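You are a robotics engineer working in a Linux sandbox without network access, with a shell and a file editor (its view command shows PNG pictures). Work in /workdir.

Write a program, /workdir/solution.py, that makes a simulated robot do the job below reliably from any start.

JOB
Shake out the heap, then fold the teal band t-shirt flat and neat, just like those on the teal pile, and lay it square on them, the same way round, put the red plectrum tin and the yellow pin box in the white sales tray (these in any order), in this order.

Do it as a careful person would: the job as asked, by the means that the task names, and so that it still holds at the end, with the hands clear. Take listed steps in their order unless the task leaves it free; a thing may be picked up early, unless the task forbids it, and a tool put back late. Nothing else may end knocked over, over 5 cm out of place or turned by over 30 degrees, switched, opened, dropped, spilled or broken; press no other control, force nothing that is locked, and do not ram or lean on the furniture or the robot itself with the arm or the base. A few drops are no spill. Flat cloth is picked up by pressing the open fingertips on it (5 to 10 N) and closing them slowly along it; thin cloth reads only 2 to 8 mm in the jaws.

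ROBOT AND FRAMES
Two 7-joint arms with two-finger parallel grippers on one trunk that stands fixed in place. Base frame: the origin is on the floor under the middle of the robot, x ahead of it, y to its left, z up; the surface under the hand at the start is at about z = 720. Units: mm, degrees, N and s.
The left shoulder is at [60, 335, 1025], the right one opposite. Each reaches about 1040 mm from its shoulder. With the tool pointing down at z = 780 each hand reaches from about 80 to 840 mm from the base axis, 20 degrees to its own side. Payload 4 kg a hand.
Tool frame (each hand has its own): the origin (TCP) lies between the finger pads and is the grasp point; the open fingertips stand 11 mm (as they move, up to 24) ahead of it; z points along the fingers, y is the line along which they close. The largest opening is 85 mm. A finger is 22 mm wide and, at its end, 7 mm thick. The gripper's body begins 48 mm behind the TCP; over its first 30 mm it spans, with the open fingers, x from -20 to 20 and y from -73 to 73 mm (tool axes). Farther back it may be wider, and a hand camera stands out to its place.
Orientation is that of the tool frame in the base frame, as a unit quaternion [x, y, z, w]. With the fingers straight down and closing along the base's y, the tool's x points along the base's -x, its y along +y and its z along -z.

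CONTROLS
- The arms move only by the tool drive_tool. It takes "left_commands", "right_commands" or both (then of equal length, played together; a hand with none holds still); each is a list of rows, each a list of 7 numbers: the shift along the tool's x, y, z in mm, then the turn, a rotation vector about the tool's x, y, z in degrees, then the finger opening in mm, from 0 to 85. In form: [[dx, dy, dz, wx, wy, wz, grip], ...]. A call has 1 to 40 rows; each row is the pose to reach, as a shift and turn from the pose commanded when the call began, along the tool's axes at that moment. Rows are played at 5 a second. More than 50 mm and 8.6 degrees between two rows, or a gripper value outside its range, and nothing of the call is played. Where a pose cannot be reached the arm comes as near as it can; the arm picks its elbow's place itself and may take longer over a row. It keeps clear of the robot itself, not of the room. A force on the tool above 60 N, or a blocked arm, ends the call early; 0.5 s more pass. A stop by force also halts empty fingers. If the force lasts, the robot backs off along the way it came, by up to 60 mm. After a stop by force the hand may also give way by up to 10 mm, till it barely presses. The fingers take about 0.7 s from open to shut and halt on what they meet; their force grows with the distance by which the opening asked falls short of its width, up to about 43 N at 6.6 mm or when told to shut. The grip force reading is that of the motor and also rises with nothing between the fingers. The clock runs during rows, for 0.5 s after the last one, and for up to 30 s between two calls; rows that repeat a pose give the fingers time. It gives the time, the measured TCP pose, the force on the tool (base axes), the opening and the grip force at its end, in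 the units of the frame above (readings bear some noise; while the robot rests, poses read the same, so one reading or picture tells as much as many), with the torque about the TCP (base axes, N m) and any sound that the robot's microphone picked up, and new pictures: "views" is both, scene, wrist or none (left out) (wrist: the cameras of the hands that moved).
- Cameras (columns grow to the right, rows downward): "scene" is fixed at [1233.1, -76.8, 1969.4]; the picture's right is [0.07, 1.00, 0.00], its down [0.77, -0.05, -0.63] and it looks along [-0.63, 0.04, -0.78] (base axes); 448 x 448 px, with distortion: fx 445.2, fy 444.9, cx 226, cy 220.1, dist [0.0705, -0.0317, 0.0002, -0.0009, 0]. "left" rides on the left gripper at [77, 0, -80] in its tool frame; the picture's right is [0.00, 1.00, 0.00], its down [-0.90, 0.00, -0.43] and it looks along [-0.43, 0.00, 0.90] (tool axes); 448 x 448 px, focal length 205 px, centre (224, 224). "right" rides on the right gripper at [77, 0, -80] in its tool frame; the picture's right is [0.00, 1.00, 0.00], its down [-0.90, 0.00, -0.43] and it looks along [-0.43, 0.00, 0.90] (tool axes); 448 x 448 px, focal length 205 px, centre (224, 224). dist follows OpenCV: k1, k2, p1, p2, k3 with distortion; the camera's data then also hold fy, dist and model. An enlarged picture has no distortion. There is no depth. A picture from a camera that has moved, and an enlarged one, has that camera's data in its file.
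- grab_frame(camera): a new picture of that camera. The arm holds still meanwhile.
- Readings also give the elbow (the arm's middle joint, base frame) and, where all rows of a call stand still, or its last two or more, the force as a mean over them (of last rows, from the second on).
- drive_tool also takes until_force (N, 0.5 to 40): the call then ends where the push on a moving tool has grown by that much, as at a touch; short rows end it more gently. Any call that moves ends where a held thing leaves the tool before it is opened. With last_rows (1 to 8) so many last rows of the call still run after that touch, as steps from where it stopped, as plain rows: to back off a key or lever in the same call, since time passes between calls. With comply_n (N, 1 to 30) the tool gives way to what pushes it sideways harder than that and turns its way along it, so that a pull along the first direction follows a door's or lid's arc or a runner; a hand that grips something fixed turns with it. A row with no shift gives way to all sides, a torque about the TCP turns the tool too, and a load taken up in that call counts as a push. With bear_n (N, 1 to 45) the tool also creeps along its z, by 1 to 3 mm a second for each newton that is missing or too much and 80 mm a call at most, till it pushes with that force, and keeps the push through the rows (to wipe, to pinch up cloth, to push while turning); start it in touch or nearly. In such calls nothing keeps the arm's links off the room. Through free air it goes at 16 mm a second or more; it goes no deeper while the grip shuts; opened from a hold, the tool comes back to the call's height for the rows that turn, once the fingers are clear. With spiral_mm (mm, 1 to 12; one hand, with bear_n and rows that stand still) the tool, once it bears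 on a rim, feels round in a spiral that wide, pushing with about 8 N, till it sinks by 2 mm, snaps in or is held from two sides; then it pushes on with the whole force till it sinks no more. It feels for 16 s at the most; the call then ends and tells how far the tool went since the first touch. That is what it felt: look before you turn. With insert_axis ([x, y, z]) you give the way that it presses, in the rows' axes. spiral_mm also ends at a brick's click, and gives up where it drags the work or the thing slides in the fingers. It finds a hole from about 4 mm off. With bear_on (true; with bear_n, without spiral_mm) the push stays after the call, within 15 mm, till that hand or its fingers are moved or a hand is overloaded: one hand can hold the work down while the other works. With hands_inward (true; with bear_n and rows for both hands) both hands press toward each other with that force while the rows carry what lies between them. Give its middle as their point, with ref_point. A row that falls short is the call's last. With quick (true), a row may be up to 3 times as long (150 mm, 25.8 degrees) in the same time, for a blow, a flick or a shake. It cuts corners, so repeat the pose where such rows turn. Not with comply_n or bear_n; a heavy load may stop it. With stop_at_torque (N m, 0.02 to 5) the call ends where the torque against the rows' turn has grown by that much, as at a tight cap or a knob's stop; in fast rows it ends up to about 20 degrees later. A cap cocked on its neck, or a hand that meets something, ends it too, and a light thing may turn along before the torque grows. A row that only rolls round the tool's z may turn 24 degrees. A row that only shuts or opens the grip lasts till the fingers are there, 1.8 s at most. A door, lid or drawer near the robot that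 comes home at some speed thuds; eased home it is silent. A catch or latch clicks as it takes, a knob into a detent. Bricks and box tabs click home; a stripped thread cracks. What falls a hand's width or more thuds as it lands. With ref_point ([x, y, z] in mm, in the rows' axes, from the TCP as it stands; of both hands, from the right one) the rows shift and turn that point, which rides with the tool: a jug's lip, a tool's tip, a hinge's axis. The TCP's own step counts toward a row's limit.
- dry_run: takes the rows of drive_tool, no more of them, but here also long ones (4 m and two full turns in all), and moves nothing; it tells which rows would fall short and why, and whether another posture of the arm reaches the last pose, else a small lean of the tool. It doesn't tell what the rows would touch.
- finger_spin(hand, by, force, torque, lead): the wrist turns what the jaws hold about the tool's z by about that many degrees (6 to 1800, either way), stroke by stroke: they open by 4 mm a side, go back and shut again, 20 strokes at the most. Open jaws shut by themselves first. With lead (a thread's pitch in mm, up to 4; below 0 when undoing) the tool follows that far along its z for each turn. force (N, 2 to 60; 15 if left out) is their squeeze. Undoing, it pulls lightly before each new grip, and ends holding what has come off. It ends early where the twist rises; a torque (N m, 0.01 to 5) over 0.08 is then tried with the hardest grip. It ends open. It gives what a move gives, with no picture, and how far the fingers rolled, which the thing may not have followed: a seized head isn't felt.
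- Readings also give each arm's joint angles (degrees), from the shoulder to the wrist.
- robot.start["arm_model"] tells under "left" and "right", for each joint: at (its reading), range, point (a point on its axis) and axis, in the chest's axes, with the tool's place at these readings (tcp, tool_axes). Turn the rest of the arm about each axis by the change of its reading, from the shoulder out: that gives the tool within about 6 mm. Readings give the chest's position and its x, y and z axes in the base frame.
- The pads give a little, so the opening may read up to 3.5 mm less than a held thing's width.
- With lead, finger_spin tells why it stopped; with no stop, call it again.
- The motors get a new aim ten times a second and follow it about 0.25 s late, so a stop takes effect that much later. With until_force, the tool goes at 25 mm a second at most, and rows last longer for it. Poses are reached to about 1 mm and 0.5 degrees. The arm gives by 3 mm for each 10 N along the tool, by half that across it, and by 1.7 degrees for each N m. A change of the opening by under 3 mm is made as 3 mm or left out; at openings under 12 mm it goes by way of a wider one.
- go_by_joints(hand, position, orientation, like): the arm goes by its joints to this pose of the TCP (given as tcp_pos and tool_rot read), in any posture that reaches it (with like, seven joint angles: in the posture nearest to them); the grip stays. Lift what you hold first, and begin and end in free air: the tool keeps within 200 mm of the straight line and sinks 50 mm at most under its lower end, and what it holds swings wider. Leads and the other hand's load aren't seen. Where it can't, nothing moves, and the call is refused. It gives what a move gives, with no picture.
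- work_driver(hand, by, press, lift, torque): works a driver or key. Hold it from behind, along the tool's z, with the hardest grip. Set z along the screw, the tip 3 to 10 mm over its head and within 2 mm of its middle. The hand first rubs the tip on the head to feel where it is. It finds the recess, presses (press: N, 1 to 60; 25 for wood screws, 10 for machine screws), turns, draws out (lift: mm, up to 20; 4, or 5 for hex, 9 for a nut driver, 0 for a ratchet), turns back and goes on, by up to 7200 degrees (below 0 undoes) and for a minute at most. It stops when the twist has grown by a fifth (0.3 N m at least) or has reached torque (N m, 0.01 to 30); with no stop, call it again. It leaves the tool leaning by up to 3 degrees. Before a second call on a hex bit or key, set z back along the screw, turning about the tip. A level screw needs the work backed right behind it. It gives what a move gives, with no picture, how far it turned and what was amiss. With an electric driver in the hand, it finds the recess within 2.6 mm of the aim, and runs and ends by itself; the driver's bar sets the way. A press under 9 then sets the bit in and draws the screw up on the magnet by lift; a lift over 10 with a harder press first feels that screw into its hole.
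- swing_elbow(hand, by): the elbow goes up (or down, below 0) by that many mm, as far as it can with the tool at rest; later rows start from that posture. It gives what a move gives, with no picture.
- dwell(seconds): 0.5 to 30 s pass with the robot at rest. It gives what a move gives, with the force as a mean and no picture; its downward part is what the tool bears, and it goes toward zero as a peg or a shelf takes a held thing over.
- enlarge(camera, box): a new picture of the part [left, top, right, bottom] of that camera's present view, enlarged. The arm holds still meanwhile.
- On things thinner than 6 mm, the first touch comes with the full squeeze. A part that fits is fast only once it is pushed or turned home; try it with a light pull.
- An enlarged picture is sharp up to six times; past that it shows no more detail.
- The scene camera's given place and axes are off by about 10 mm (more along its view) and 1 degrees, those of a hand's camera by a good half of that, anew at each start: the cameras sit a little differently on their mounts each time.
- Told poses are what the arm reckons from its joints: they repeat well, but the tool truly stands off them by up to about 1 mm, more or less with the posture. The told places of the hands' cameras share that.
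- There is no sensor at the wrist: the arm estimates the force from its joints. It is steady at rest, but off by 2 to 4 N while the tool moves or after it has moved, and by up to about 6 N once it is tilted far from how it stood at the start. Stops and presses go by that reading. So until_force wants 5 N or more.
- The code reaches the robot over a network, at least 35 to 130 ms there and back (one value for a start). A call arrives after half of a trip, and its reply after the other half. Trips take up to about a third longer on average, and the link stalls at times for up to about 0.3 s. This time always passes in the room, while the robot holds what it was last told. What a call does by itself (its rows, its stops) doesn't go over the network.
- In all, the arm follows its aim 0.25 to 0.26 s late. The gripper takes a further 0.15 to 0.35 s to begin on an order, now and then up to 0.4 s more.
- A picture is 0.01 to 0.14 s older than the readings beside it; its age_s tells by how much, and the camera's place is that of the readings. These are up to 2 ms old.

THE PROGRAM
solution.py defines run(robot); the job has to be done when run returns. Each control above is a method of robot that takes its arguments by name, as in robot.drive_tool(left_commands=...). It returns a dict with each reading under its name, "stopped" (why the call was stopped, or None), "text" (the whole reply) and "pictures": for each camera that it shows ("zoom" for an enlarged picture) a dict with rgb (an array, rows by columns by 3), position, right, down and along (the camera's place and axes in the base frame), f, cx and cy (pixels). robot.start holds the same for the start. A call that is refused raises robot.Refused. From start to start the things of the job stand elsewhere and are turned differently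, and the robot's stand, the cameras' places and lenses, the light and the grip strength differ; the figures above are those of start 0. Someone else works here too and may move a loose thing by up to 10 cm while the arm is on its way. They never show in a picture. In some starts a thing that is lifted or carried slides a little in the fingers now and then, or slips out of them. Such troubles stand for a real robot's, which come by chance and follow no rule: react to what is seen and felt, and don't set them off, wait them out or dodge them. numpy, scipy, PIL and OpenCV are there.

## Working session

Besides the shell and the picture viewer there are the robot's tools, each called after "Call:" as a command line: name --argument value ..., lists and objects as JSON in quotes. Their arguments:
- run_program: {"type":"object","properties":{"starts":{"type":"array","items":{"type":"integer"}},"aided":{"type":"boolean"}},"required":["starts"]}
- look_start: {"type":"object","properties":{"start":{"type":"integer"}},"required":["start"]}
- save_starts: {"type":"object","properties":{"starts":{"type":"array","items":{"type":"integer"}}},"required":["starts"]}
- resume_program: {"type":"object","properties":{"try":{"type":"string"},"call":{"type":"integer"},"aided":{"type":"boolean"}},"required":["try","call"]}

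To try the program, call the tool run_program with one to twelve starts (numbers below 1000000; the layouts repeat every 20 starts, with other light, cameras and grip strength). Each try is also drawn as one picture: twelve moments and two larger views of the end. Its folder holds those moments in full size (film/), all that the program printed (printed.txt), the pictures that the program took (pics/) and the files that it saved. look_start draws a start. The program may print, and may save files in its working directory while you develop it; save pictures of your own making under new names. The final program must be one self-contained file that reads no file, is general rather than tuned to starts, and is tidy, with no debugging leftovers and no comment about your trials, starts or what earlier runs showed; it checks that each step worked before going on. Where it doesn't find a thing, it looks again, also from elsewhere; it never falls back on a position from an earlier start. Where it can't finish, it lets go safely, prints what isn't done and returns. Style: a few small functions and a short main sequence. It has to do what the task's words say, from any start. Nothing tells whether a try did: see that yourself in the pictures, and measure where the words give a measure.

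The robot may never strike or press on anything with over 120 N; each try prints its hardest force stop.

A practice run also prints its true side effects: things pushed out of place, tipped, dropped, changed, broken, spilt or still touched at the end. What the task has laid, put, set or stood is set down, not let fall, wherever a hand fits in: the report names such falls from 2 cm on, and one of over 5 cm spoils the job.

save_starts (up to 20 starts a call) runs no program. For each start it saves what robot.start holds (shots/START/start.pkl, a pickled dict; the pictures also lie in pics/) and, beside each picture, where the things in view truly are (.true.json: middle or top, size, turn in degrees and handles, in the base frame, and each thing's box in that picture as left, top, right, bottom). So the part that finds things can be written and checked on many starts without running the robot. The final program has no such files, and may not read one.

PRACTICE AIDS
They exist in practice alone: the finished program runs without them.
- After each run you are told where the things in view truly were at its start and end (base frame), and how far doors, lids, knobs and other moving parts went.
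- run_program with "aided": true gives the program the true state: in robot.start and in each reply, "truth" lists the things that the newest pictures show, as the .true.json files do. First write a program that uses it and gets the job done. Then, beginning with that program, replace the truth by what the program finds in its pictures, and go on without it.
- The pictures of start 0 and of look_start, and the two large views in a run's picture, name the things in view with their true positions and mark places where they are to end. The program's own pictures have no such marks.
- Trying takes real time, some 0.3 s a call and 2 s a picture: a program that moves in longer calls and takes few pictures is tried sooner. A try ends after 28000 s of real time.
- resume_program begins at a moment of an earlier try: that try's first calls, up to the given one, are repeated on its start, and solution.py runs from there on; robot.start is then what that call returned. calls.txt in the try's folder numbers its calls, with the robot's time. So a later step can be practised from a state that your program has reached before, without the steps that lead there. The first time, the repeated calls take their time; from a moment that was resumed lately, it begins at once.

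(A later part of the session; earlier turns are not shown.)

View /workdir/v/b.png

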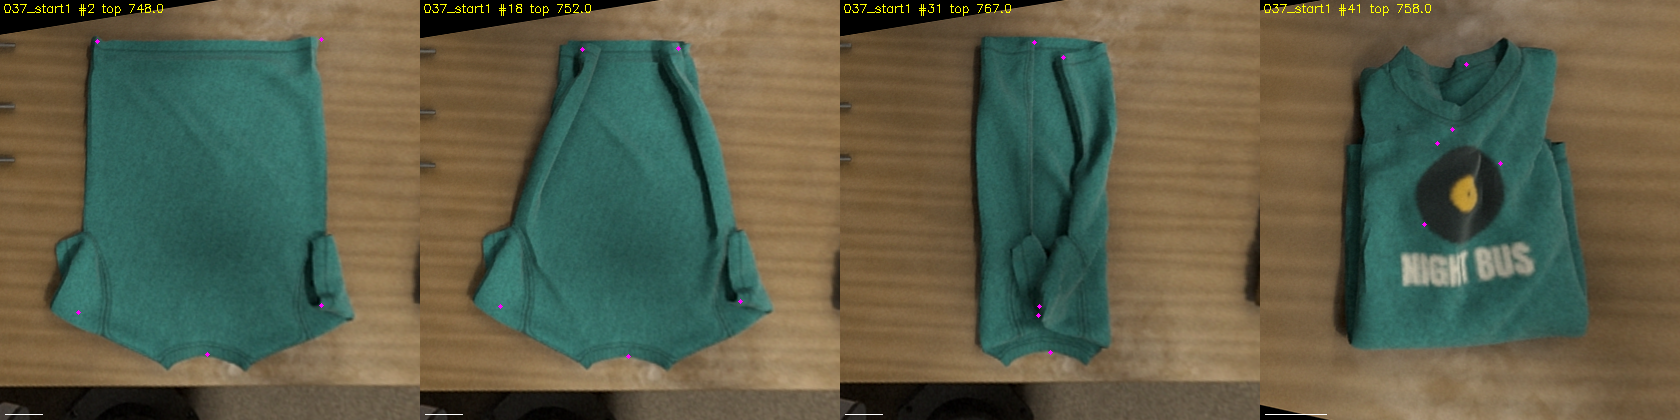

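```bash
cd /workdir; wc -l dev/*.py; cat dev/build.sh; cat dev/steps.py
```

```text
     1 dev/_p.py
     1 dev/_state.py
    41 dev/calib.py
   393 dev/cloth.py
   103 dev/dbg.py
    66 dev/dry.py
    17 dev/dry2.py
     8 dev/e1.py
     6 dev/e2.py
    39 dev/e3.py
    86 dev/e4.py
    27 dev/e5.py
    24 dev/e6.py
    13 dev/e7.py
    34 dev/e8.py
    23 dev/e9.py
     8 dev/ed.py
    35 dev/fake.py
     6 dev/film.py
    10 dev/lg.py
    70 dev/lib0.py
    13 dev/maps.py
    14 dev/mont.py
   195 dev/motion.py
    15 dev/off.py
    13 dev/ortho.py
     8 dev/pm.py
     5 dev/pp.py
    99 dev/shape.py
    24 dev/show.py
     3 dev/state.py
   199 dev/steps.py
    16 dev/survey1.py
    38 dev/survey2.py
    92 dev/survey3.py
    13 dev/t1.py
    15 dev/t10.py
    10 dev/t2.py
    13 dev/t3.py
    27 dev/t4.py
     7 dev/t5.py
    19 dev/t6.py
    12 dev/t7.py
    10 dev/t8.py
    14 dev/t9.py
    58 dev/things.py
     9 dev/tw.py
    22 dev/vis.py
   131 dev/vision.py
  2105 total
cd /workdir/dev; cat motion.py vision.py calib.py survey1.py survey2.py survey3.py shape.py cloth.py things.py steps.py $* > ../solution.py


ROUNDED_EDGES = np.array([5.0, 9.0])


class Pile:
    """The pile of folded shirts: where it was at first (home), where it is now (frame), its height and its board."""

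    def __init__(self, job, hand, near):
        self.hand, guess = hand, job.bench.z + 100
        view = self.look(job, near, guess)
        self.top = feel_top(job.arms, hand, teal_top(view, near, guess, job.bench.ahead)[0].origin, guess)
        self.home, flat_part = teal_top(view, near, self.top, job.bench.ahead)
        self.size = flat_part + ROUNDED_EDGES
        board, size = board_under(view, self.home, job.bench)
        self.frame, self.board_middle, self.board_size = self.home, self.home.local(board.origin), size

    def look(self, job, near, z):
        job.arms.move({OTHER[self.hand]: job.rest(OTHER[self.hand])})
        return look_down(job.eyes, at(near - 30 * job.bench.ahead, z - 30), job.bench.left, 240, [self.hand])[0]

    def find(self, job, extra=0):
        """Looks where the pile's top, higher by extra, is now. Gives its size."""
        view = self.look(job, self.frame.origin, self.top)
        self.frame, size = teal_top(view, self.frame.origin, self.top + extra, self.frame.axis)
        return size

    def floor(self, bench, place):
        """The height of the board or the table, whichever is under that place."""
        return bench.z + BOARD_HEIGHT * (np.abs(self.frame.local(place) - self.board_middle) < self.board_size / 2).all()


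def board_shift(job):
    """The least push of the board that brings the pile within reach of both hands."""
    pile, hand = job.pile.frame, OTHER[job.pile.hand]
    grip, shoulder = pile.spot(55, 62 * SIDE[hand]), job.arms.shoulder[hand][:2]
    across = bearing(SIDE[hand] * pile.left)
    way = heading(across + np.clip(wrap(bearing(SIDE[hand] * job.bench.left) + 20 * SIDE[hand] - across), -20, 20))
    if np.linalg.norm(grip - shoulder) < 975:
        return NOWHERE
    return way * min(range(0, 260, 10), key=lambda far: max(np.linalg.norm(grip + far * way - shoulder), 960))


def creep(arms, hand, place, force):
    """Moves the hand slowly toward place until it meets that force. Tells whether it did."""
    p = arms.pose(hand)
    spots = np.linspace(p.place, place, int(np.linalg.norm(place - p.place) / 8) + 2)[1:]
    return arms.play({hand: [Pose(spot, p.yaw, p.lean, p.grip) for spot in spots]}, until_force=force)["stopped"]


def push_board(job, shift):
    """Slides the board by shift, with the shut fingers against its side."""
    arms, pile, hand, way = job.arms, job.pile, job.pile.hand, unit(shift)
    normal = pile.frame.left * np.sign(pile.frame.left @ way)
    start = job.bench.above(pile.frame.spot(*pile.board_middle + [10, 0]) - way * (pile.board_size[1] / 2 + 40) / (way @ normal), 12)
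    tilt = 10 * (arms.outward(hand, start) @ normal) * normal
    leans = [arms.least_lean(hand, start + at(far, 0), pile.frame.axis, tilt) for far in (NOWHERE, shift + 50 * way)]
    if any(lean is None for lean in leans):
        raise Trouble("the board is out of reach")
    lean, yaw = max(leans, key=np.linalg.norm), arms.easy_yaw(hand, start)
    yaw += wrap(bearing(normal) - yaw)
    arms.move({hand: [Pose(at(arms.place(hand), job.bench.z + 220)), *[Pose(start + [0, 0, rise], yaw, lean, 0) for rise in (200, 35)]],
               OTHER[hand]: job.rest(OTHER[hand])})
    felt = not creep(arms, hand, start, 10) and creep(arms, hand, start + at(70 * way, 0), 6)
    slid = felt and not creep(arms, hand, arms.place(hand) + at(shift, 0), 35)
    arms.move({hand: [Pose(arms.place(hand) - at(back * normal, -rise), None, lean) for back, rise in ((25, 0), (35, 200))]})
    if not slid:
        raise Trouble("the board would not slide")
    pile.frame = Frame(pile.frame.origin + shift, pile.frame.axis)


def return_board(job, extra):
    """Slides the board back to where it was."""
    for _ in range(3):
        shift = job.pile.home.origin - job.pile.frame.origin
        across = job.pile.frame.left * (job.pile.frame.left @ shift)
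        if np.linalg.norm(across) < 20:
            return
        push_board(job, across + (shift - across) * min(1, 0.5 * np.linalg.norm(across) / np.linalg.norm(shift - across)))
        job.pile.find(job, extra)


def stack(job, packet, size):
    """Lays the folded shirt on the pile; a board that is too far off is first slid nearer."""
    pile, shift = job.pile, board_shift(job)
    if shift.any():
        lack = 275 - SIDE[pile.hand] * packet.local(pile.frame.origin + shift)[1]
        if lack > 0:
            goal = Frame(packet.spot(0, -SIDE[pile.hand] * (lack + 20)), packet.axis)
            carry(job, packet, size, goal, job.bench.z)
            packet, size = find_packet(job, goal)
        push_board(job, shift)
    pile.find(job)
    carry(job, packet, size, pile.frame, pile.top)
    pile.find(job, 15)


def find_thing(job, name, near):
    """The frame of a small thing, from a look at where it is expected or from wider looks round that."""
    pile = job.pile
    for along, side, radius in ((0, 0, 130), (-60, 0, 220), (0, 110, 220), (0, -110, 220), (110, 0, 220)):
        target = near + along * pile.frame.axis + side * pile.frame.left
        view = look_down(job.eyes, job.bench.above(target, BOARD_HEIGHT + 15), pile.frame.left, radius, [pile.hand])[0]
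        frame = spot_thing(name, view, near, pile.floor(job.bench, near))
        if frame is not None:
            return spot_thing(name, view, frame.origin, pile.floor(job.bench, frame.origin)) or frame
    raise Trouble(f"the {name} is not in sight")


def grip_pose(job, place, height, closing, opening):
    """Fingers that close along that line and lean toward the pile, so that the camera stays clear of it."""
    ahead = leftward(closing) * np.sign(leftward(closing) @ job.pile.frame.axis)
    return Pose(at(place, job.pile.floor(job.bench, place) + height), job.arms.easy_yaw(job.pile.hand, place, closing), 22 * ahead, opening)


def check_thing(job, name):
    if abs(job.arms.opening(job.pile.hand) - SIZES[name][1] + 1) > 4:
        raise Trouble(f"the {name} is not in the fingers")


def take_thing(job, name, frame):
    arms, hand, width = job.arms, job.pile.hand, SIZES[name][1]
    pose = grip_pose(job, frame.origin, 7, job.pile.frame.left if name == TIN else frame.left, width + 12)
    arms.move({hand: [Pose(pose.place + [0, 0, rise], pose.yaw, pose.lean, pose.grip) for rise in (90, 25)]})
    if creep(arms, hand, pose.place, 8) and arms.place(hand)[2] > pose.place[2] + 6:
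        raise Trouble(f"the fingers met something at the {name}")
    arms.move({hand: [Pose(grip=width - 8)] * 4})
    check_thing(job, name)


def lay_in_tray(job, name, tray, end):
    """Carries the thing low over the rim to that end of the tray and sets it down by touch."""
    arms, hand = job.arms, job.pile.hand
    pose = grip_pose(job, tray.spot(end * (47 - SIZES[name][1] / 2), 0), TRAY_FLOOR + 7, tray.axis, None)
    high = max(pose.place[2] + 22, arms.place(hand)[2] + 8)
    arms.move({hand: [Pose(at(arms.place(hand), high), None, arms.pose(hand).lean, step=20), Pose(at(pose.place, high), pose.yaw, pose.lean, step=30)]})
    check_thing(job, name)
    creep(arms, hand, pose.place - [0, 0, 4], 6)


def release(job):
    """Sets down what the fingers hold, opens them a little and lifts them away."""
    arms, hand = job.arms, job.pile.hand
    if arms.opening(hand) > arms.grip[hand] + 3 and arms.reading[hand + "_ft_force"][2] < 4:
        creep(arms, hand, at(arms.place(hand), job.pile.floor(job.bench, arms.place(hand)) + 3), 6)
    p = arms.pose(hand)
    arms.move({hand: [Pose(grip=min(85, arms.opening(hand) + 8))] * 4 + [Pose(p.place + [0, 0, rise], None, p.lean, step=30) for rise in (30, 110)]})


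def in_tray(name, thing, tray):
    return (np.abs(tray.local(thing.origin)) < np.array(SIZES[TRAY][:2]) / 2 - SIZES[name][1] / 2 + 2).all()


def fill_tray(job):
    """Puts the tin at the tray's far end and the box at the other, each until it is seen to lie there."""
    near = dict.fromkeys((TRAY, TIN, BOX), job.pile.frame.spot(-165, 0))
    for _ in range(8):
        seen = {name: find_thing(job, name, place) for name, place in near.items()}
        near = {name: frame.origin for name, frame in seen.items()}
        missing = [name for name in (TIN, BOX) if not in_tray(name, seen[name], seen[TRAY])]
        if not missing:
            return
        name = missing[0]
        end = -np.sign(seen[TRAY].local(near[BOX if name == TIN else TIN])[0])
        try:
            take_thing(job, name, find_thing(job, name, near[name]))
            lay_in_tray(job, name, seen[TRAY], end)
            near[name] = near[TRAY]
        except Trouble as trouble:
            print(f"Trying again, as {trouble}.")
        release(job)
    raise Trouble("the tin and the box are not both in the tray")


# ---------------------------------------------------------------- the job

def shirt_onto_pile(job, tries=4):
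    for attempt in range(tries):
        try:
            take_side(job) if attempt else take_heap(job)
            shake_out(job, 540 if attempt else 340)
            return stack(job, *fold(job, lay_flat(job)))
        except Trouble as trouble:
            print(f"Starting the shirt again, as {trouble}.")
            set_down(job)
            return_board(job, 0)
    raise Trouble("the shirt is not folded and on the pile")


def run(robot):
    arms = Arms(robot)
    try:
        job = Job(arms)
        shirt_onto_pile(job)
        return_board(job, 15)
        fill_tray(job)
        arms.move({h: job.rest(h) for h in HANDS})
    except (Trouble, robot.Refused) as trouble:
        print(f"Not done: {trouble}.")
```

```bash
cd /workdir; cat dev/cloth.py
```

```text
# ---------------------------------------------------------------- handling cloth

PINCH_WIDTH = 36.0
SIZE_PLAY = 18.0
NOWHERE = np.zeros(2)


class Job:
    """What the steps share: arms, cameras, the table, the places to work on it and the latest sight of the shirt."""

    def __init__(self, arms):
        self.arms, self.eyes = arms, Eyes(arms)
        self.bench, self.heap, near = survey(arms, self.eyes, arms.robot.start["pictures"])
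        self.heap_hand = max(HANDS, key=lambda h: SIDE[h] * (self.heap - near) @ self.bench.left)
        self.pile = Pile(self, OTHER[self.heap_hand], near)
        self.work = work_place(arms, self.bench)
        self.outline = None

    def look(self, middle=None, radius=340, hands=HANDS, height=3):
        middle = self.work.spot(200, 0) if middle is None else middle
        views = look_down(self.eyes, self.bench.above(middle, 0), self.bench.left, radius, hands)
        try:
            self.outline = Outline(views, self.bench, middle, height)
        except Trouble:
            self.outline = Outline([self.eyes.whole(h) for h in hands], self.bench, middle, height)
        return self.outline

    def rest(self, hand):
        return [Pose(self.arms.place(hand) + [0, 0, 60]), rest_pose(self.arms, hand, self.bench.above(self.bench.origin, 0))]

    def ease(self, hands):
        """Brings those of these empty hands whose arms have wound themselves up to rest in an easy posture."""
        if twisted := [h for h in hands if self.arms.twisted(h)]:
            with suppress(Trouble):
                self.arms.move({h: self.rest(h) for h in hands})
            for hand in twisted:
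                with suppress(Trouble):
                    self.arms.untwist(hand, self.rest(hand)[-1])


def work_place(arms, bench):
    """The frame that leaves the flat shirt the most room and has its ends within easy reach."""
    rim = np.array([(30, 130), (85, 250), (130, 235), (170, 200), (250, 160), (340, 160), (420, 160)])
    rim, grips = np.vstack([rim, rim * [1, -1]]), np.array([(30, 76), (410, 140)])

    def cost(frame):
        places = frame.spot(*rim.T)
        crowding = np.maximum(0, 45 - bench.lookup(bench.gaps, places)) * (1 + 2 * bench.lookup(bench.board, places))
        spans = np.array([np.linalg.norm(frame.spot(*(grips * [1, SIDE[h]]).T) - arms.shoulder[h][:2], axis=1) for h in HANDS])
        return (np.sqrt(np.mean(crowding ** 2)) + 0.15 * max(0, spans.max() - 720) + 0.5 * max(0, 320 - spans.min())
                + 0.02 * bench.depth(frame.origin))

    return min((Frame(bench.spot(depth, side), bench.ahead) for depth in range(30, 200, 15) for side in range(-150, 151, 10)), key=cost)


def move_both(arms, *stages):
    arms.move({h: [stage[h] for stage in stages] for h in HANDS})


def pinch_pose(job, hand, place, closing, width=PINCH_WIDTH):
    """The pose on the table that closes most nearly along that line, leans least and keeps clear of things."""
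    arms, choices = job.arms, []
    for turn in range(-120, 121, 5):
        yaw = arms.easy_yaw(hand, place, closing) + turn
        lean = arms.least_lean(hand, job.bench.above(place, 0), -heading(yaw), most=62, care=1)
        if lean is not None:
            fingers = job.bench.clearance([place + way * (width / 2 + 8) * heading(yaw + 90) for way in (-1, 0, 1)])
            camera = job.bench.lookup(job.bench.board, np.array([place - 80 * heading(yaw)]))[0]
            cost = abs((turn + 90) % 180 - 90) + 0.7 * np.hypot(*lean) + 4 * max(0, 20 - fingers) + 60 * camera + 0.01 * abs(turn)
            choices.append((cost, Pose(job.bench.above(place, tip_drop(lean)), yaw, lean, width)))
    if not choices:
        raise Trouble(f"the {hand} hand does not reach the cloth")
    return min(choices, key=lambda choice: choice[0])[1]


def pinch(job, poses, thickness=3.0, holding=(), inward=None):
    """Presses the open fingertips on the cloth and closes them slowly along it; the finger toward inward stays put."""
    arms = job.arms
    goals = {h: [Pose(p.place + [0, 0, rise], p.yaw, p.lean, p.grip) for rise in (70, thickness)] for h, p in poses.items()}
    arms.move({**{h: job.rest(h) for h in HANDS if h not in holding}, **goals})
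    press = dict(bear_n=8, insert_axis=unit(sum(arms.rotation(h).inv().apply([0, 0, -1]) for h in poses)).tolist())
    for _ in range(3):
        reply = arms.play({h: [arms.pose(h)] * 3 for h in poses}, **press)
        if min(reply[h + "_ft_force"][2] for h in poses) > 3:
            break
    paths = {}
    for hand in poses:
        p = arms.pose(hand)
        closing = heading(p.yaw + 90)
        shift = closing * (0 if inward is None else closing @ inward[hand]) / 2
        openings = [*np.linspace(p.grip, 13, 6)[1:], 0, 0, 0, 0]
        gone = [0, *(p.grip - np.array(openings[:5])), p.grip - 8, p.grip - 4, p.grip - 4]
        paths[hand] = [Pose(p.place + at(k % 2 * heading(p.yaw) + gone[k] * shift, 0), p.yaw, p.lean, opening)
                       for k, opening in enumerate(openings)]
    arms.play(paths, **press)
    check_hold(arms, poses)


def pinch_tips(job, tips, holding=()):
    pinch(job, {h: pinch_pose(job, h, corner + 18 * inward, leftward(inward)) for h, (corner, inward) in tips.items()}, 6, holding)


def check_hold(arms, hands):
    for hand in hands:
        if arms.opening(hand) < 0.8:
            raise Trouble(f"the {hand} hand holds no cloth")


def let_go(job, ways, width=PINCH_WIDTH):
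    """Opens the hands and strokes each along its way, then draws it up."""
    goals = {}
    for hand, way in ways.items():
        p = job.arms.pose(hand)
        goals[hand] = [Pose(grip=width), Pose(), Pose(), Pose(p.place + at(way, 0), None, p.lean, step=12),
                       Pose(p.place + at(way, 75), None, p.lean, step=40)]
    job.arms.move(goals)
    job.ease(ways)


def retry(job, step, times=3):
    """Runs a step that begins with a pinch, again after a fresh look if the fingers come up empty."""
    for left in reversed(range(times)):
        try:
            return step()
        except Trouble:
            if not left:
                raise
            set_down(job)
            job.look()


def set_down(job):
    """Lowers any cloth in the hands onto the table's free part, lets it go and lifts the hands."""
    arms, bench = job.arms, job.bench
    aloft = [h for h in HANDS if arms.grip[h] == 0 and arms.opening(h) > 0.8 and arms.place(h)[2] > bench.z + 80]
    with suppress(Trouble):
        if aloft:
            places = {h: job.work.spot(150, SIDE[h] * 130) for h in aloft}
            arms.move({h: [Pose(at(p, arms.place(h)[2]), step=60), Pose(bench.above(p, 50), step=60)] for h, p in places.items()})
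    with suppress(Trouble):
        arms.move({h: [Pose(grip=50), Pose(), Pose(), Pose(arms.place(h) + [0, 0, 70], step=40)] for h in HANDS})
    job.ease(HANDS)


# ---------------------------------------------------------------- shaking out

def shake(job, hands, way):
    rests = {h: job.arms.pose(h) for h in hands}
    job.arms.move({h: [Pose(p.place + share * np.asarray(way), None, p.lean) for share in (1, 1, -1, -1, 1, 1, -1, -1, 0, 0)]
                   for h, p in rests.items()})
    check_hold(job.arms, hands)


def take_heap(job):
    """Takes hold of the heap's top, a little lower each time the fingers come up empty."""
    arms, hand = job.arms, job.heap_hand
    for height in (60, 40, 20, 20):
        job.heap = job.look(job.heap, 200, [hand], 45).points.mean(axis=0)
        place = job.bench.above(job.heap, height)
        arms.move({hand: [Pose(place + [0, 0, 90], grip=50), Pose(place)] + [Pose(place - [0, 0, k], grip=0) for k in range(1, 6)]})
        if arms.opening(hand) > 0.8:
            return
    take_side(job)


def take_side(job):
    """Takes hold of the shirt where it reaches farthest toward the heap's side of the table."""
    way = SIDE[job.heap_hand] * job.bench.left - 0.3 * job.bench.ahead
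    job.look(job.outline.points.mean(axis=0))
    retry(job, lambda: pinch_tips(job, {job.heap_hand: job.outline.tip(lambda points: points @ way)}))


def string_out(job, length, taker):
    """Lifts the shirt by one hand, shakes it and draws it out along the table; the taker then pinches the trailing tip."""
    arms, bench, hand = job.arms, job.bench, job.heap_hand
    middle = Frame(bench.spot(135, (job.work.origin - bench.origin) @ bench.left + 70 * SIDE[hand]), bench.ahead)
    start, end = (middle.spot(0, way * SIDE[hand] * (length / 2 - 20)) for way in (-1, 1))
    lifted = bench.above(start + 0.15 * (end - start), length + 20)
    arms.move({hand: [Pose(arms.place(hand) + [0, 0, 0.4 * length], step=60), Pose(lifted, arms.easy_yaw(hand, lifted), step=80)],
               OTHER[hand]: job.rest(OTHER[hand])})
    shake(job, [hand], [0, 0, 35])
    arms.move({hand: [Pose(at(lifted, bench.z + 0.85 * length), step=60), Pose(bench.above(end, 25), arms.easy_yaw(hand, end), step=60)]})
    check_hold(arms, [hand])
    if taker == hand:
        let_go(job, {hand: NOWHERE})
    outline = job.look(start + 0.2 * (end - start), 230, [taker], 8)
    pinch_tips(job, {taker: outline.tip(lambda points: np.linalg.norm(points - end, axis=1))}, holding=[hand])


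def farthest(job, frame, hand, side, along):
    """That distance along the frame, or less if the hand would not reach so far."""
    while np.linalg.norm(frame.spot(along, SIDE[hand] * side) - job.arms.shoulder[hand][:2]) > 978:
        along -= 3
    return along


def spread(job):
    """Lifts the shirt stretched between both hands, shakes it and draws it onto the table, toward the robot."""
    arms, bench, work = job.arms, job.bench, job.work
    half = 0.49 * np.linalg.norm(arms.place("left")[:2] - arms.place("right")[:2])
    near, far = max(40, 320 - work.origin @ work.axis), min(farthest(job, work, h, half, 455) for h in HANDS)

    def both(along, height):
        places = {h: bench.above(work.spot(along, SIDE[h] * half), height) for h in HANDS}
        return {h: Pose(p, arms.easy_yaw(h, p, bench.left), -15 * SIDE[h] * bench.left, step=60) for h, p in places.items()}

    move_both(arms, {h: Pose(arms.place(h) + [0, 0, 150], step=50) for h in HANDS}, both(150, 400))
    shake(job, HANDS, at(45 * bench.ahead, 0))
    move_both(arms, both(far, 370), both(far, 330), both(near, 60))
    check_hold(arms, HANDS)
    let_go(job, {h: NOWHERE for h in HANDS})


def lay_from_hem(job, hem):
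    """Lifts the shirt by the corners of its hem, shakes it and draws it onto the table again, over the near edge."""
    arms, bench, work, poses = job.arms, job.bench, job.work, {}
    for hand in HANDS:
        corner, _ = job.outline.tip(lambda points: hem.local(points) @ [-1, -SIDE[hand]] - 1000 * (hem.local(points)[:, 0] > 120))
        poses[hand] = pinch_pose(job, hand, corner + 15 * hem.axis + 16 * SIDE[hand] * hem.left, hem.left)
    pinch(job, poses)
    line = arms.place("left")[:2] - arms.place("right")[:2]
    half, turn = np.linalg.norm(line) / 2 + 3, wrap(bearing(work.left) - bearing(line))
    edge = -bench.depth(work.origin)
    near, far = max(edge - 60, 265 - work.origin @ work.axis), min(farthest(job, work, h, half, HEM - 12) for h in HANDS)
    low = 240 if near < edge - 20 else 400

    def both(along, height, step=60):
        return {h: Pose(bench.above(work.spot(along, SIDE[h] * half), height), poses[h].yaw + turn, step=step) for h in HANDS}

    move_both(arms, {h: Pose(arms.place(h) + at(60 * hem.axis, 120), step=50) for h in HANDS}, both(120, 480))
    shake(job, HANDS, [0, 0, 30])
    move_both(arms, both(near, 480, 40), *[both(near, 480)] * 2, both(near, low, 50), both(near + 180, 0.55 * low, 40),
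              both(far - 60, 50, 40), both(far, 18, 25))
    check_hold(arms, HANDS)
    let_go(job, {h: NOWHERE for h in HANDS})


def lies_flat(outline, frame):
    """Whether the outline nowhere falls much short of the flat shirt's at collar, sides and hem."""
    spots = np.array([(-1, 0), (-8, 40), (0, 60), (15, 94), *[(a, HALF_WIDTH) for a in (190, 260, 330)], *[(HEM - 10, b) for b in (0, 50, 100)]])
    return outline.depth_in(frame.spot(*np.vstack([spots, spots * [1, -1]]).T)).min() > -14


def shake_out(job, length):
    """From a hold by one hand: works along to two opposite tips of the shirt and spreads it between them."""
    string_out(job, length, job.heap_hand)
    string_out(job, 540, OTHER[job.heap_hand])
    spread(job)


def lay_flat(job):
    """Lays the spread shirt flat on its print, collar toward the robot. Gives its frame."""
    for lays_left in (2, 1, 0):
        outline = job.look()
        likeness, hem = outline.hem(-job.bench.ahead)
        if likeness < 0.91:
            raise Trouble("the hem does not lie open")
        if lies_flat(outline, frame := outline.shirt_frame(hem)):
            if outline.print_shows:
                raise Trouble("the shirt lies print up")
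            return frame
        if lays_left:
            lay_from_hem(job, hem)
    raise Trouble("the shirt would not lie flat")


# ---------------------------------------------------------------- folding

def turn_over(job, targets, height, rise, tilt=0):
    """Carries pinched edges in an arc to that height over their targets, and strokes them flat in letting go."""
    arms, goals, ways = job.arms, {}, {}
    for hand, target in targets.items():
        p = arms.pose(hand)
        lean = arms.complete(hand, Pose(job.bench.above(target, height), None, p.lean - tilt * unit(target - p.place[:2])), p).lean
        travel = job.bench.above(target, height + tip_drop(lean)) - p.place
        ways[hand] = unit(travel[:2])
        goals[hand] = [Pose(p.place + at(travel[:2] * (1 - np.cos(a)) / 2, rise * np.sin(a) + travel[2] * np.sin(a / 2)),
                            p.yaw, p.lean - tilt * a / np.pi * ways[hand], step=40) for a in np.linspace(0, np.pi, 9)[1:]]
    arms.move(goals)
    check_hold(arms, targets)
    let_go(job, {h: 30 * way for h, way in ways.items()}, 24)


def pinch_sides(job, frame, places):
    """Pinches the shirt's side edges at these places, or further in where things lie close. Gives where, in the frame."""
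    poses = {}
    for hand, place in places.items():
        outward = SIDE[hand] * frame.left
        while job.bench.clearance(place + 12 * outward) < 18 and (place - frame.origin) @ outward > 150:
            place = place - 5 * outward
        poses[hand] = pinch_pose(job, hand, place - 14 * outward, outward)
    pinch(job, poses, 6, inward={h: -SIDE[h] * frame.left for h in places})
    return {h: frame.local(job.arms.place(h)) * [1, SIDE[h]] for h in places}


def fold_corners(job, frame, half, hands):
    """Folds the sides in at the hem."""
    places = {h: job.outline.edge(frame.spot(farthest(job, frame, h, 30, 390), 0), SIDE[h] * frame.left) for h in hands}
    for hand, (along, side) in pinch_sides(job, frame, places).items():
        turn_over(job, {hand: frame.spot(along - 5, SIDE[hand] * (2 * half - side + 14))}, 22, 30)
        job.arms.move({hand: job.rest(hand)})


def fold_sleeves(job, frame, half, hands):
    """Draws the sleeves out straight and folds them in."""
    tips = {h: job.outline.tip(lambda points: frame.local(points) @ [0, SIDE[h]])[0] for h in hands}
    held = {h: (along, max(side, 160)) for h, (along, side) in pinch_sides(job, frame, tips).items()}
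    job.arms.move({h: [Pose(job.arms.place(h) + [0, 0, 15]), Pose(job.bench.above(frame.spot(along, SIDE[h] * (side + 8)), 20), step=15)]
                   for h, (along, side) in held.items()})
    check_hold(job.arms, hands)
    for hand, (along, side) in held.items():
        turn_over(job, {hand: frame.spot(along - 20, SIDE[hand] * (2 * half - side))}, 27, 0.8 * (side - half) - 20)
        job.arms.move({hand: job.rest(hand)})


def fold_sides(job, frame, half):
    """Folds both sides in, at the hem and then at the sleeves, again where they are seen to lie out still."""
    for step, along, limit in ((fold_corners, 390, 130), (fold_sleeves, 120, 145)):
        hands = HANDS
        for _ in range(3):
            try:
                step(job, frame, half, hands)
            except Trouble as trouble:
                print(f"Trying again, as {trouble}.")
                set_down(job)
            outline = job.look(height=10)
            if not (hands := [h for h in HANDS if outline.reach(frame, along, SIDE[h]) > limit]):
                break
        else:
            raise Trouble("the sides would not stay folded")


def fold_in_half(job, frame, length):
    """Folds the collar over onto the hem, after drawing the strip nearer if that is far off."""
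    arms, outline, poses = job.arms, job.outline, {}
    ends = [np.mean([outline.edge(frame.spot(along, 0), side * frame.left) for side in (1, -1)], axis=0) for along in (60, 380)]
    strip = Frame(ends[0], ends[1] - ends[0])
    for hand in HANDS:
        place = outline.edge(strip.spot(0, SIDE[hand] * 76), -strip.axis) + 14 * strip.axis
        lean = -15 * SIDE[hand] * strip.left
        poses[hand] = Pose(job.bench.above(place, tip_drop(lean)), bearing(strip.axis) + SIDE[hand] * 270, lean, 40)
    pinch(job, poses, 6, inward={h: strip.axis for h in HANDS})
    span = max(np.linalg.norm(strip.spot(HEM - 60, SIDE[h] * 150) - arms.shoulder[h][:2]) for h in HANDS)
    pull = max(0, min(span - 630, 170, strip.origin @ strip.axis - 330))
    arms.move({h: [Pose(arms.place(h) - at(pull * strip.axis, -6), p.yaw, p.lean, step=25)] for h, p in poses.items()})
    held = {h: strip.local(arms.place(h)) for h in HANDS}
    end = np.mean([along for along, _ in held.values()]) + 2 * (length - 15)
    turn_over(job, {h: strip.spot(end, side + 6 * SIDE[h]) for h, (_, side) in held.items()}, 22, 65, 20)
    return Frame(strip.spot(end + 45 - length / 2, 0), strip.axis)


def find_packet(job, guess):
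    """The frame and size of the folded shirt."""
    return box_round(job.look(guess.origin, 200, height=14).points, guess.axis)


def fold(job, frame):
    """Folds the flat shirt to the size of those on the pile. Gives its frame and size."""
    length, width = job.pile.size
    fold_sides(job, frame, width / 2 - 4)
    packet, size = find_packet(job, retry(job, lambda: fold_in_half(job, frame, length), 2))
    print(f"The folded shirt measures {size[0]:.0f} x {size[1]:.0f} mm, those on the pile {length:.0f} x {width:.0f} mm.")
    if np.abs(size - job.pile.size).max() > SIZE_PLAY or not job.outline.print_shows:
        raise Trouble("the folded shirt is not like those on the pile")
    return packet, size


def carry(job, packet, size, goal, top):
    """Takes the folded shirt by both sides near the collar and lays it down at goal, folded edge first."""
    arms, along, fold, width, poses = job.arms, size[0] / 2 - 70, -size[0] / 2, size[1] / 2 - 44, {}
    for hand in HANDS:
        lean = -15 * SIDE[hand] * packet.left + 10 * packet.axis
        place = packet.spot(along, SIDE[hand] * (52 + width / 2))
        poses[hand] = Pose(job.bench.above(place, tip_drop(lean)), bearing(packet.axis) + 180 * SIDE[hand], lean, width)
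    pinch(job, poses, 10, inward={h: -SIDE[h] * packet.left for h in HANDS})
    half, hang = np.linalg.norm(arms.place("left") - arms.place("right")) / 2 + 3, along - fold

    def both(frame, along, z, pitch, step=30):
        pitch = min(pitch, np.degrees(np.arcsin(np.clip((frame.spot(along, 0) @ frame.axis - 240) / HAND_LENGTH, 0, 1))))
        return {h: Pose(at(frame.spot(along, SIDE[h] * half), z), bearing(frame.axis) + 180 * SIDE[h],
                        pitch * frame.axis - 15 * SIDE[h] * frame.left, step=step) for h in HANDS}

    high = top + hang + 45
    move_both(arms, *[both(packet, fold + hang * np.cos(a), job.bench.z + 12 + (hang - 10) * np.sin(a), 10 + 25 * a)
                      for a in np.radians([20, 45, 70, 90])],
              both(packet, fold, high, 50), both(goal, fold + 5, high, 50, 45), *[both(goal, fold + 5, high, 50)] * 2)
    check_hold(arms, HANDS)
    move_both(arms, *[both(goal, fold + 5 + (hang - 5) * np.sin(a), top + 14 + (hang - 20) * np.cos(a) ** 1.3, 50 - 18 * a, 20)
                      for a in np.radians([0, 15, 35, 60, 89])])
    check_hold(arms, HANDS)
    let_go(job, {h: at(30 * SIDE[h] * goal.left, 0)[:2] for h in HANDS}, 26)
```

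```bash
cd /workdir; cat dev/motion.py
```

```text
from contextlib import suppress
from itertools import combinations, product

import cv2
import numpy as np
from scipy import ndimage, optimize
from scipy.spatial.transform import Rotation

HANDS = ("left", "right")
SIDE = {"left": 1, "right": -1}
OTHER = {"left": "right", "right": "left"}
UPPER_ARM, FOREARM, HAND_LENGTH = 421.0, 314.0, 334.0
TIPS = np.array([0.0, 0.0, 24.0])
LONGEST_REACH = 712.0
TABLE_GUESS = 720.0
EASY_POSTURE = [0, 20, 0, 80, 0, 80, 0]


class Trouble(Exception):
    """A step did not work."""


def unit(v):
    v = np.asarray(v, float)
    return v / max(np.linalg.norm(v), 1e-9)


def heading(degrees):
    return np.array([np.cos(np.radians(degrees)), np.sin(np.radians(degrees))])


def bearing(v):
    return float(np.degrees(np.arctan2(v[1], v[0])))


def wrap(degrees):
    return (degrees + 180.0) % 360.0 - 180.0


def leftward(v):
    return np.array([-v[1], v[0]])


def at(xy, z):
    return np.array([xy[0], xy[1], z], float)


def tool_rotation(yaw, lean):
    """Fingers down, turned by yaw, then leaning so that they point toward lean (degrees, as a level vector)."""
    return (Rotation.from_rotvec([lean[1], -lean[0], 0], degrees=True)
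            * Rotation.from_euler("yz", [180, yaw], degrees=True))


def finger_axis(leans):
    angles = np.linalg.norm(leans, axis=-1, keepdims=True)
    return np.concatenate([np.radians(leans) * np.sinc(angles / 180), -np.cos(np.radians(angles))], axis=-1)


class Pose:
    """The place of the shut fingertips, yaw, lean and opening. What is None is kept; the lean is then chosen by reach."""

    def __init__(self, place=None, yaw=None, lean=None, grip=None, step=110.0):
        self.place, self.yaw, self.lean, self.grip, self.step = place, yaw, lean, grip, step


class Arms:
    """Moves both hands through poses given in the base frame."""

    def __init__(self, robot):
        self.robot, self.reading = robot, dict(robot.start)
        model, pictures = robot.start["arm_model"], robot.start["pictures"]
        self.lens = {h: dict(focal=pictures[h]["f"], middle=np.array([pictures[h]["cx"], pictures[h]["cy"]]),
                             size=len(pictures[h]["rgb"])) for h in HANDS}
        chest, axes = np.array(self.reading["chest position"]), np.array(self.reading["chest axes"])
        self.shoulder = {h: chest + np.array(model[h]["point"][1]) @ axes for h in HANDS}
        self.grip = {h: 85.0 if self.opening(h) > 15 else 0.0 for h in HANDS}

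    def opening(self, hand):
        return self.reading[hand + "_opening"]

    def rotation(self, hand):
        return Rotation.from_quat(self.reading[hand + "_tool_rot"])

    def place(self, hand):
        return self.reading[hand + "_tcp_pos"] + self.rotation(hand).apply(TIPS)

    def outward(self, hand, place):
        return unit(np.asarray(place)[:2] - self.shoulder[hand][:2])

    def pose(self, hand):
        rotation = self.rotation(hand)
        z = rotation.apply([0, 0, 1])
        lean = unit(z[:2]) * np.degrees(np.arccos(np.clip(-z[2], -1, 1)))
        yaw = bearing((rotation.inv() * tool_rotation(0, lean)).apply([1, 0, 0]))
        middle = bearing(self.outward(hand, self.place(hand))) + SIDE[hand] * (180 - self.reading[hand + "_joint angles"][6])
        return Pose(self.place(hand), middle + wrap(yaw - middle), lean, self.grip[hand])

    def easy_yaw(self, hand, place, closing=None):
        """The yaw that has the camera on the far side and, if given, the fingers closing along that level line."""
        middle = bearing(self.outward(hand, place)) + SIDE[hand] * 180
        return middle if closing is None else middle + (bearing(closing) - 90 - middle + 90) % 180 - 90

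    def strain(self, hand, place, leans):
        """How near the arm comes to being folded up or upright, where it winds itself up; not a number if out of reach."""
        axes = finger_axis(leans)
        arm = place - HAND_LENGTH * axes - self.shoulder[hand]
        span = np.linalg.norm(arm, axis=-1)
        at_wrist, at_shoulder = (np.arccos(np.clip((span ** 2 + a ** 2 - b ** 2) / (2 * span * a), -1, 1))
                                 for a, b in ((FOREARM, UPPER_ARM), (UPPER_ARM, FOREARM)))
        bend = np.degrees(np.arccos(np.clip((arm * axes).sum(axis=-1) / span, -1, 1)) - 0.5 * at_wrist)
        rise = np.degrees(np.arcsin(arm[..., 2] / span) + at_shoulder)
        return np.where((280 < span) & (span < LONGEST_REACH) & (bend < 106), np.maximum(0, np.maximum(rise - 75, (340 - span) / 4)), np.nan)

    def least_lean(self, hand, place, way=None, lean=(0, 0), most=100, care=0.0):
        """The lean, with as little added along way as brings place into reach and, with care, eases the arm; else None."""
        extras = np.arange(-min(most, 30), most + 1)
        leans = lean + np.outer(extras, self.outward(hand, place) if way is None else way)
        costs = np.abs(extras) + care * self.strain(hand, place, leans)
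        return None if np.isnan(costs).all() else leans[np.nanargmin(costs)]

    def complete(self, hand, goal, before):
        place = before.place if goal.place is None else np.asarray(goal.place, float)
        lean = before.lean if goal.lean is None and goal.place is None else goal.lean
        wishes = [] if lean is None else [dict(lean=share * np.asarray(lean), most=45) for share in (1, 0.5)]
        leans = (self.least_lean(hand, place, **wish) for wish in [*wishes, dict(care=3)])
        lean = next((found for found in leans if found is not None), None)
        if lean is None:
            raise Trouble(f"the {hand} hand does not reach {place.round()}")
        return Pose(place, before.yaw if goal.yaw is None else goal.yaw, lean,
                    before.grip if goal.grip is None else goal.grip, goal.step)

    def between(self, hand, a, b, share):
        place, lean = a.place + share * (b.place - a.place), a.lean + share * (b.lean - a.lean)
        eased = self.least_lean(hand, place, lean=lean)
        return Pose(place, a.yaw + share * (b.yaw - a.yaw), lean if eased is None else eased, b.grip)

    def move(self, goals, turn=20.0):
        """Takes each hand through its list of poses, both in step."""
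        now = {h: self.pose(h) for h in goals}
        paths = {h: [] for h in goals}
        for k in range(max(map(len, goals.values()))):
            aim = {h: self.complete(h, g[k] if k < len(g) else Pose(), now[h]) for h, g in goals.items()}
            count = int(np.ceil(max(max(np.linalg.norm(aim[h].place - now[h].place) / aim[h].step, 1,
                                        np.hypot(aim[h].yaw - now[h].yaw, np.linalg.norm(aim[h].lean - now[h].lean)) / turn)
                                    for h in goals)))
            for h in goals:
                paths[h] += [self.between(h, now[h], aim[h], (i + 1) / count) for i in range(count)]
            now = aim
        self.play(paths, quick=True)
        self.arrive(now)

    def arrive(self, ends):
        """Where hands are off their end poses, lets them come to rest and then makes up for the remainder."""
        def gap():
            return max(np.linalg.norm(self.place(h) - end.place) for h, end in ends.items())

        if gap() > 8:
            self.play({h: [self.pose(h)] for h in ends}, quick=True)
        if 8 < gap() < 60:
            self.play({h: [end] for h, end in ends.items()}, quick=True)
        if gap() > 15:
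            raise Trouble(f"a hand stopped {gap():.0f} mm short")

    def play(self, paths, **options):
        for first in range(0, max(map(len, paths.values())), 40):
            rows = {}
            for hand, path in paths.items():
                back, origin = self.rotation(hand).inv(), self.reading[hand + "_tcp_pos"]
                part = path[first:first + 40]
                rows[hand + "_commands"] = [[*back.apply(p.place - TIPS[2] * finger_axis(p.lean) - origin).tolist(),
                                             *(back * tool_rotation(p.yaw, p.lean)).as_rotvec(degrees=True).tolist(),
                                             float(p.grip)] for p in part]
                self.grip[hand] = part[-1].grip
            reply = self.call("drive_tool", views="none", **rows, **options)
            if reply["stopped"] and "until_force" not in options:
                raise Trouble(reply["stopped"])
        return reply

    def call(self, control, **arguments):
        try:
            reply = getattr(self.robot, control)(**arguments)
        except self.robot.Refused as refusal:
            raise Trouble(f"the robot refused: {refusal}") from refusal
        self.reading.update(reply)
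        return reply

    def twisted(self, hand):
        joints = self.reading[hand + "_joint angles"]
        return max(abs(joints[k]) for k in (0, 2, 4)) > 105 or min(joints[1], joints[5]) < -25

    def untwist(self, hand, pose):
        """Goes to the pose by the joints, into an easy posture."""
        rotation = tool_rotation(pose.yaw, self.least_lean(hand, pose.place))
        self.call("go_by_joints", hand=hand, position=(pose.place - rotation.apply(TIPS)).tolist(),
                  orientation=rotation.as_quat().tolist(), like=EASY_POSTURE)
```

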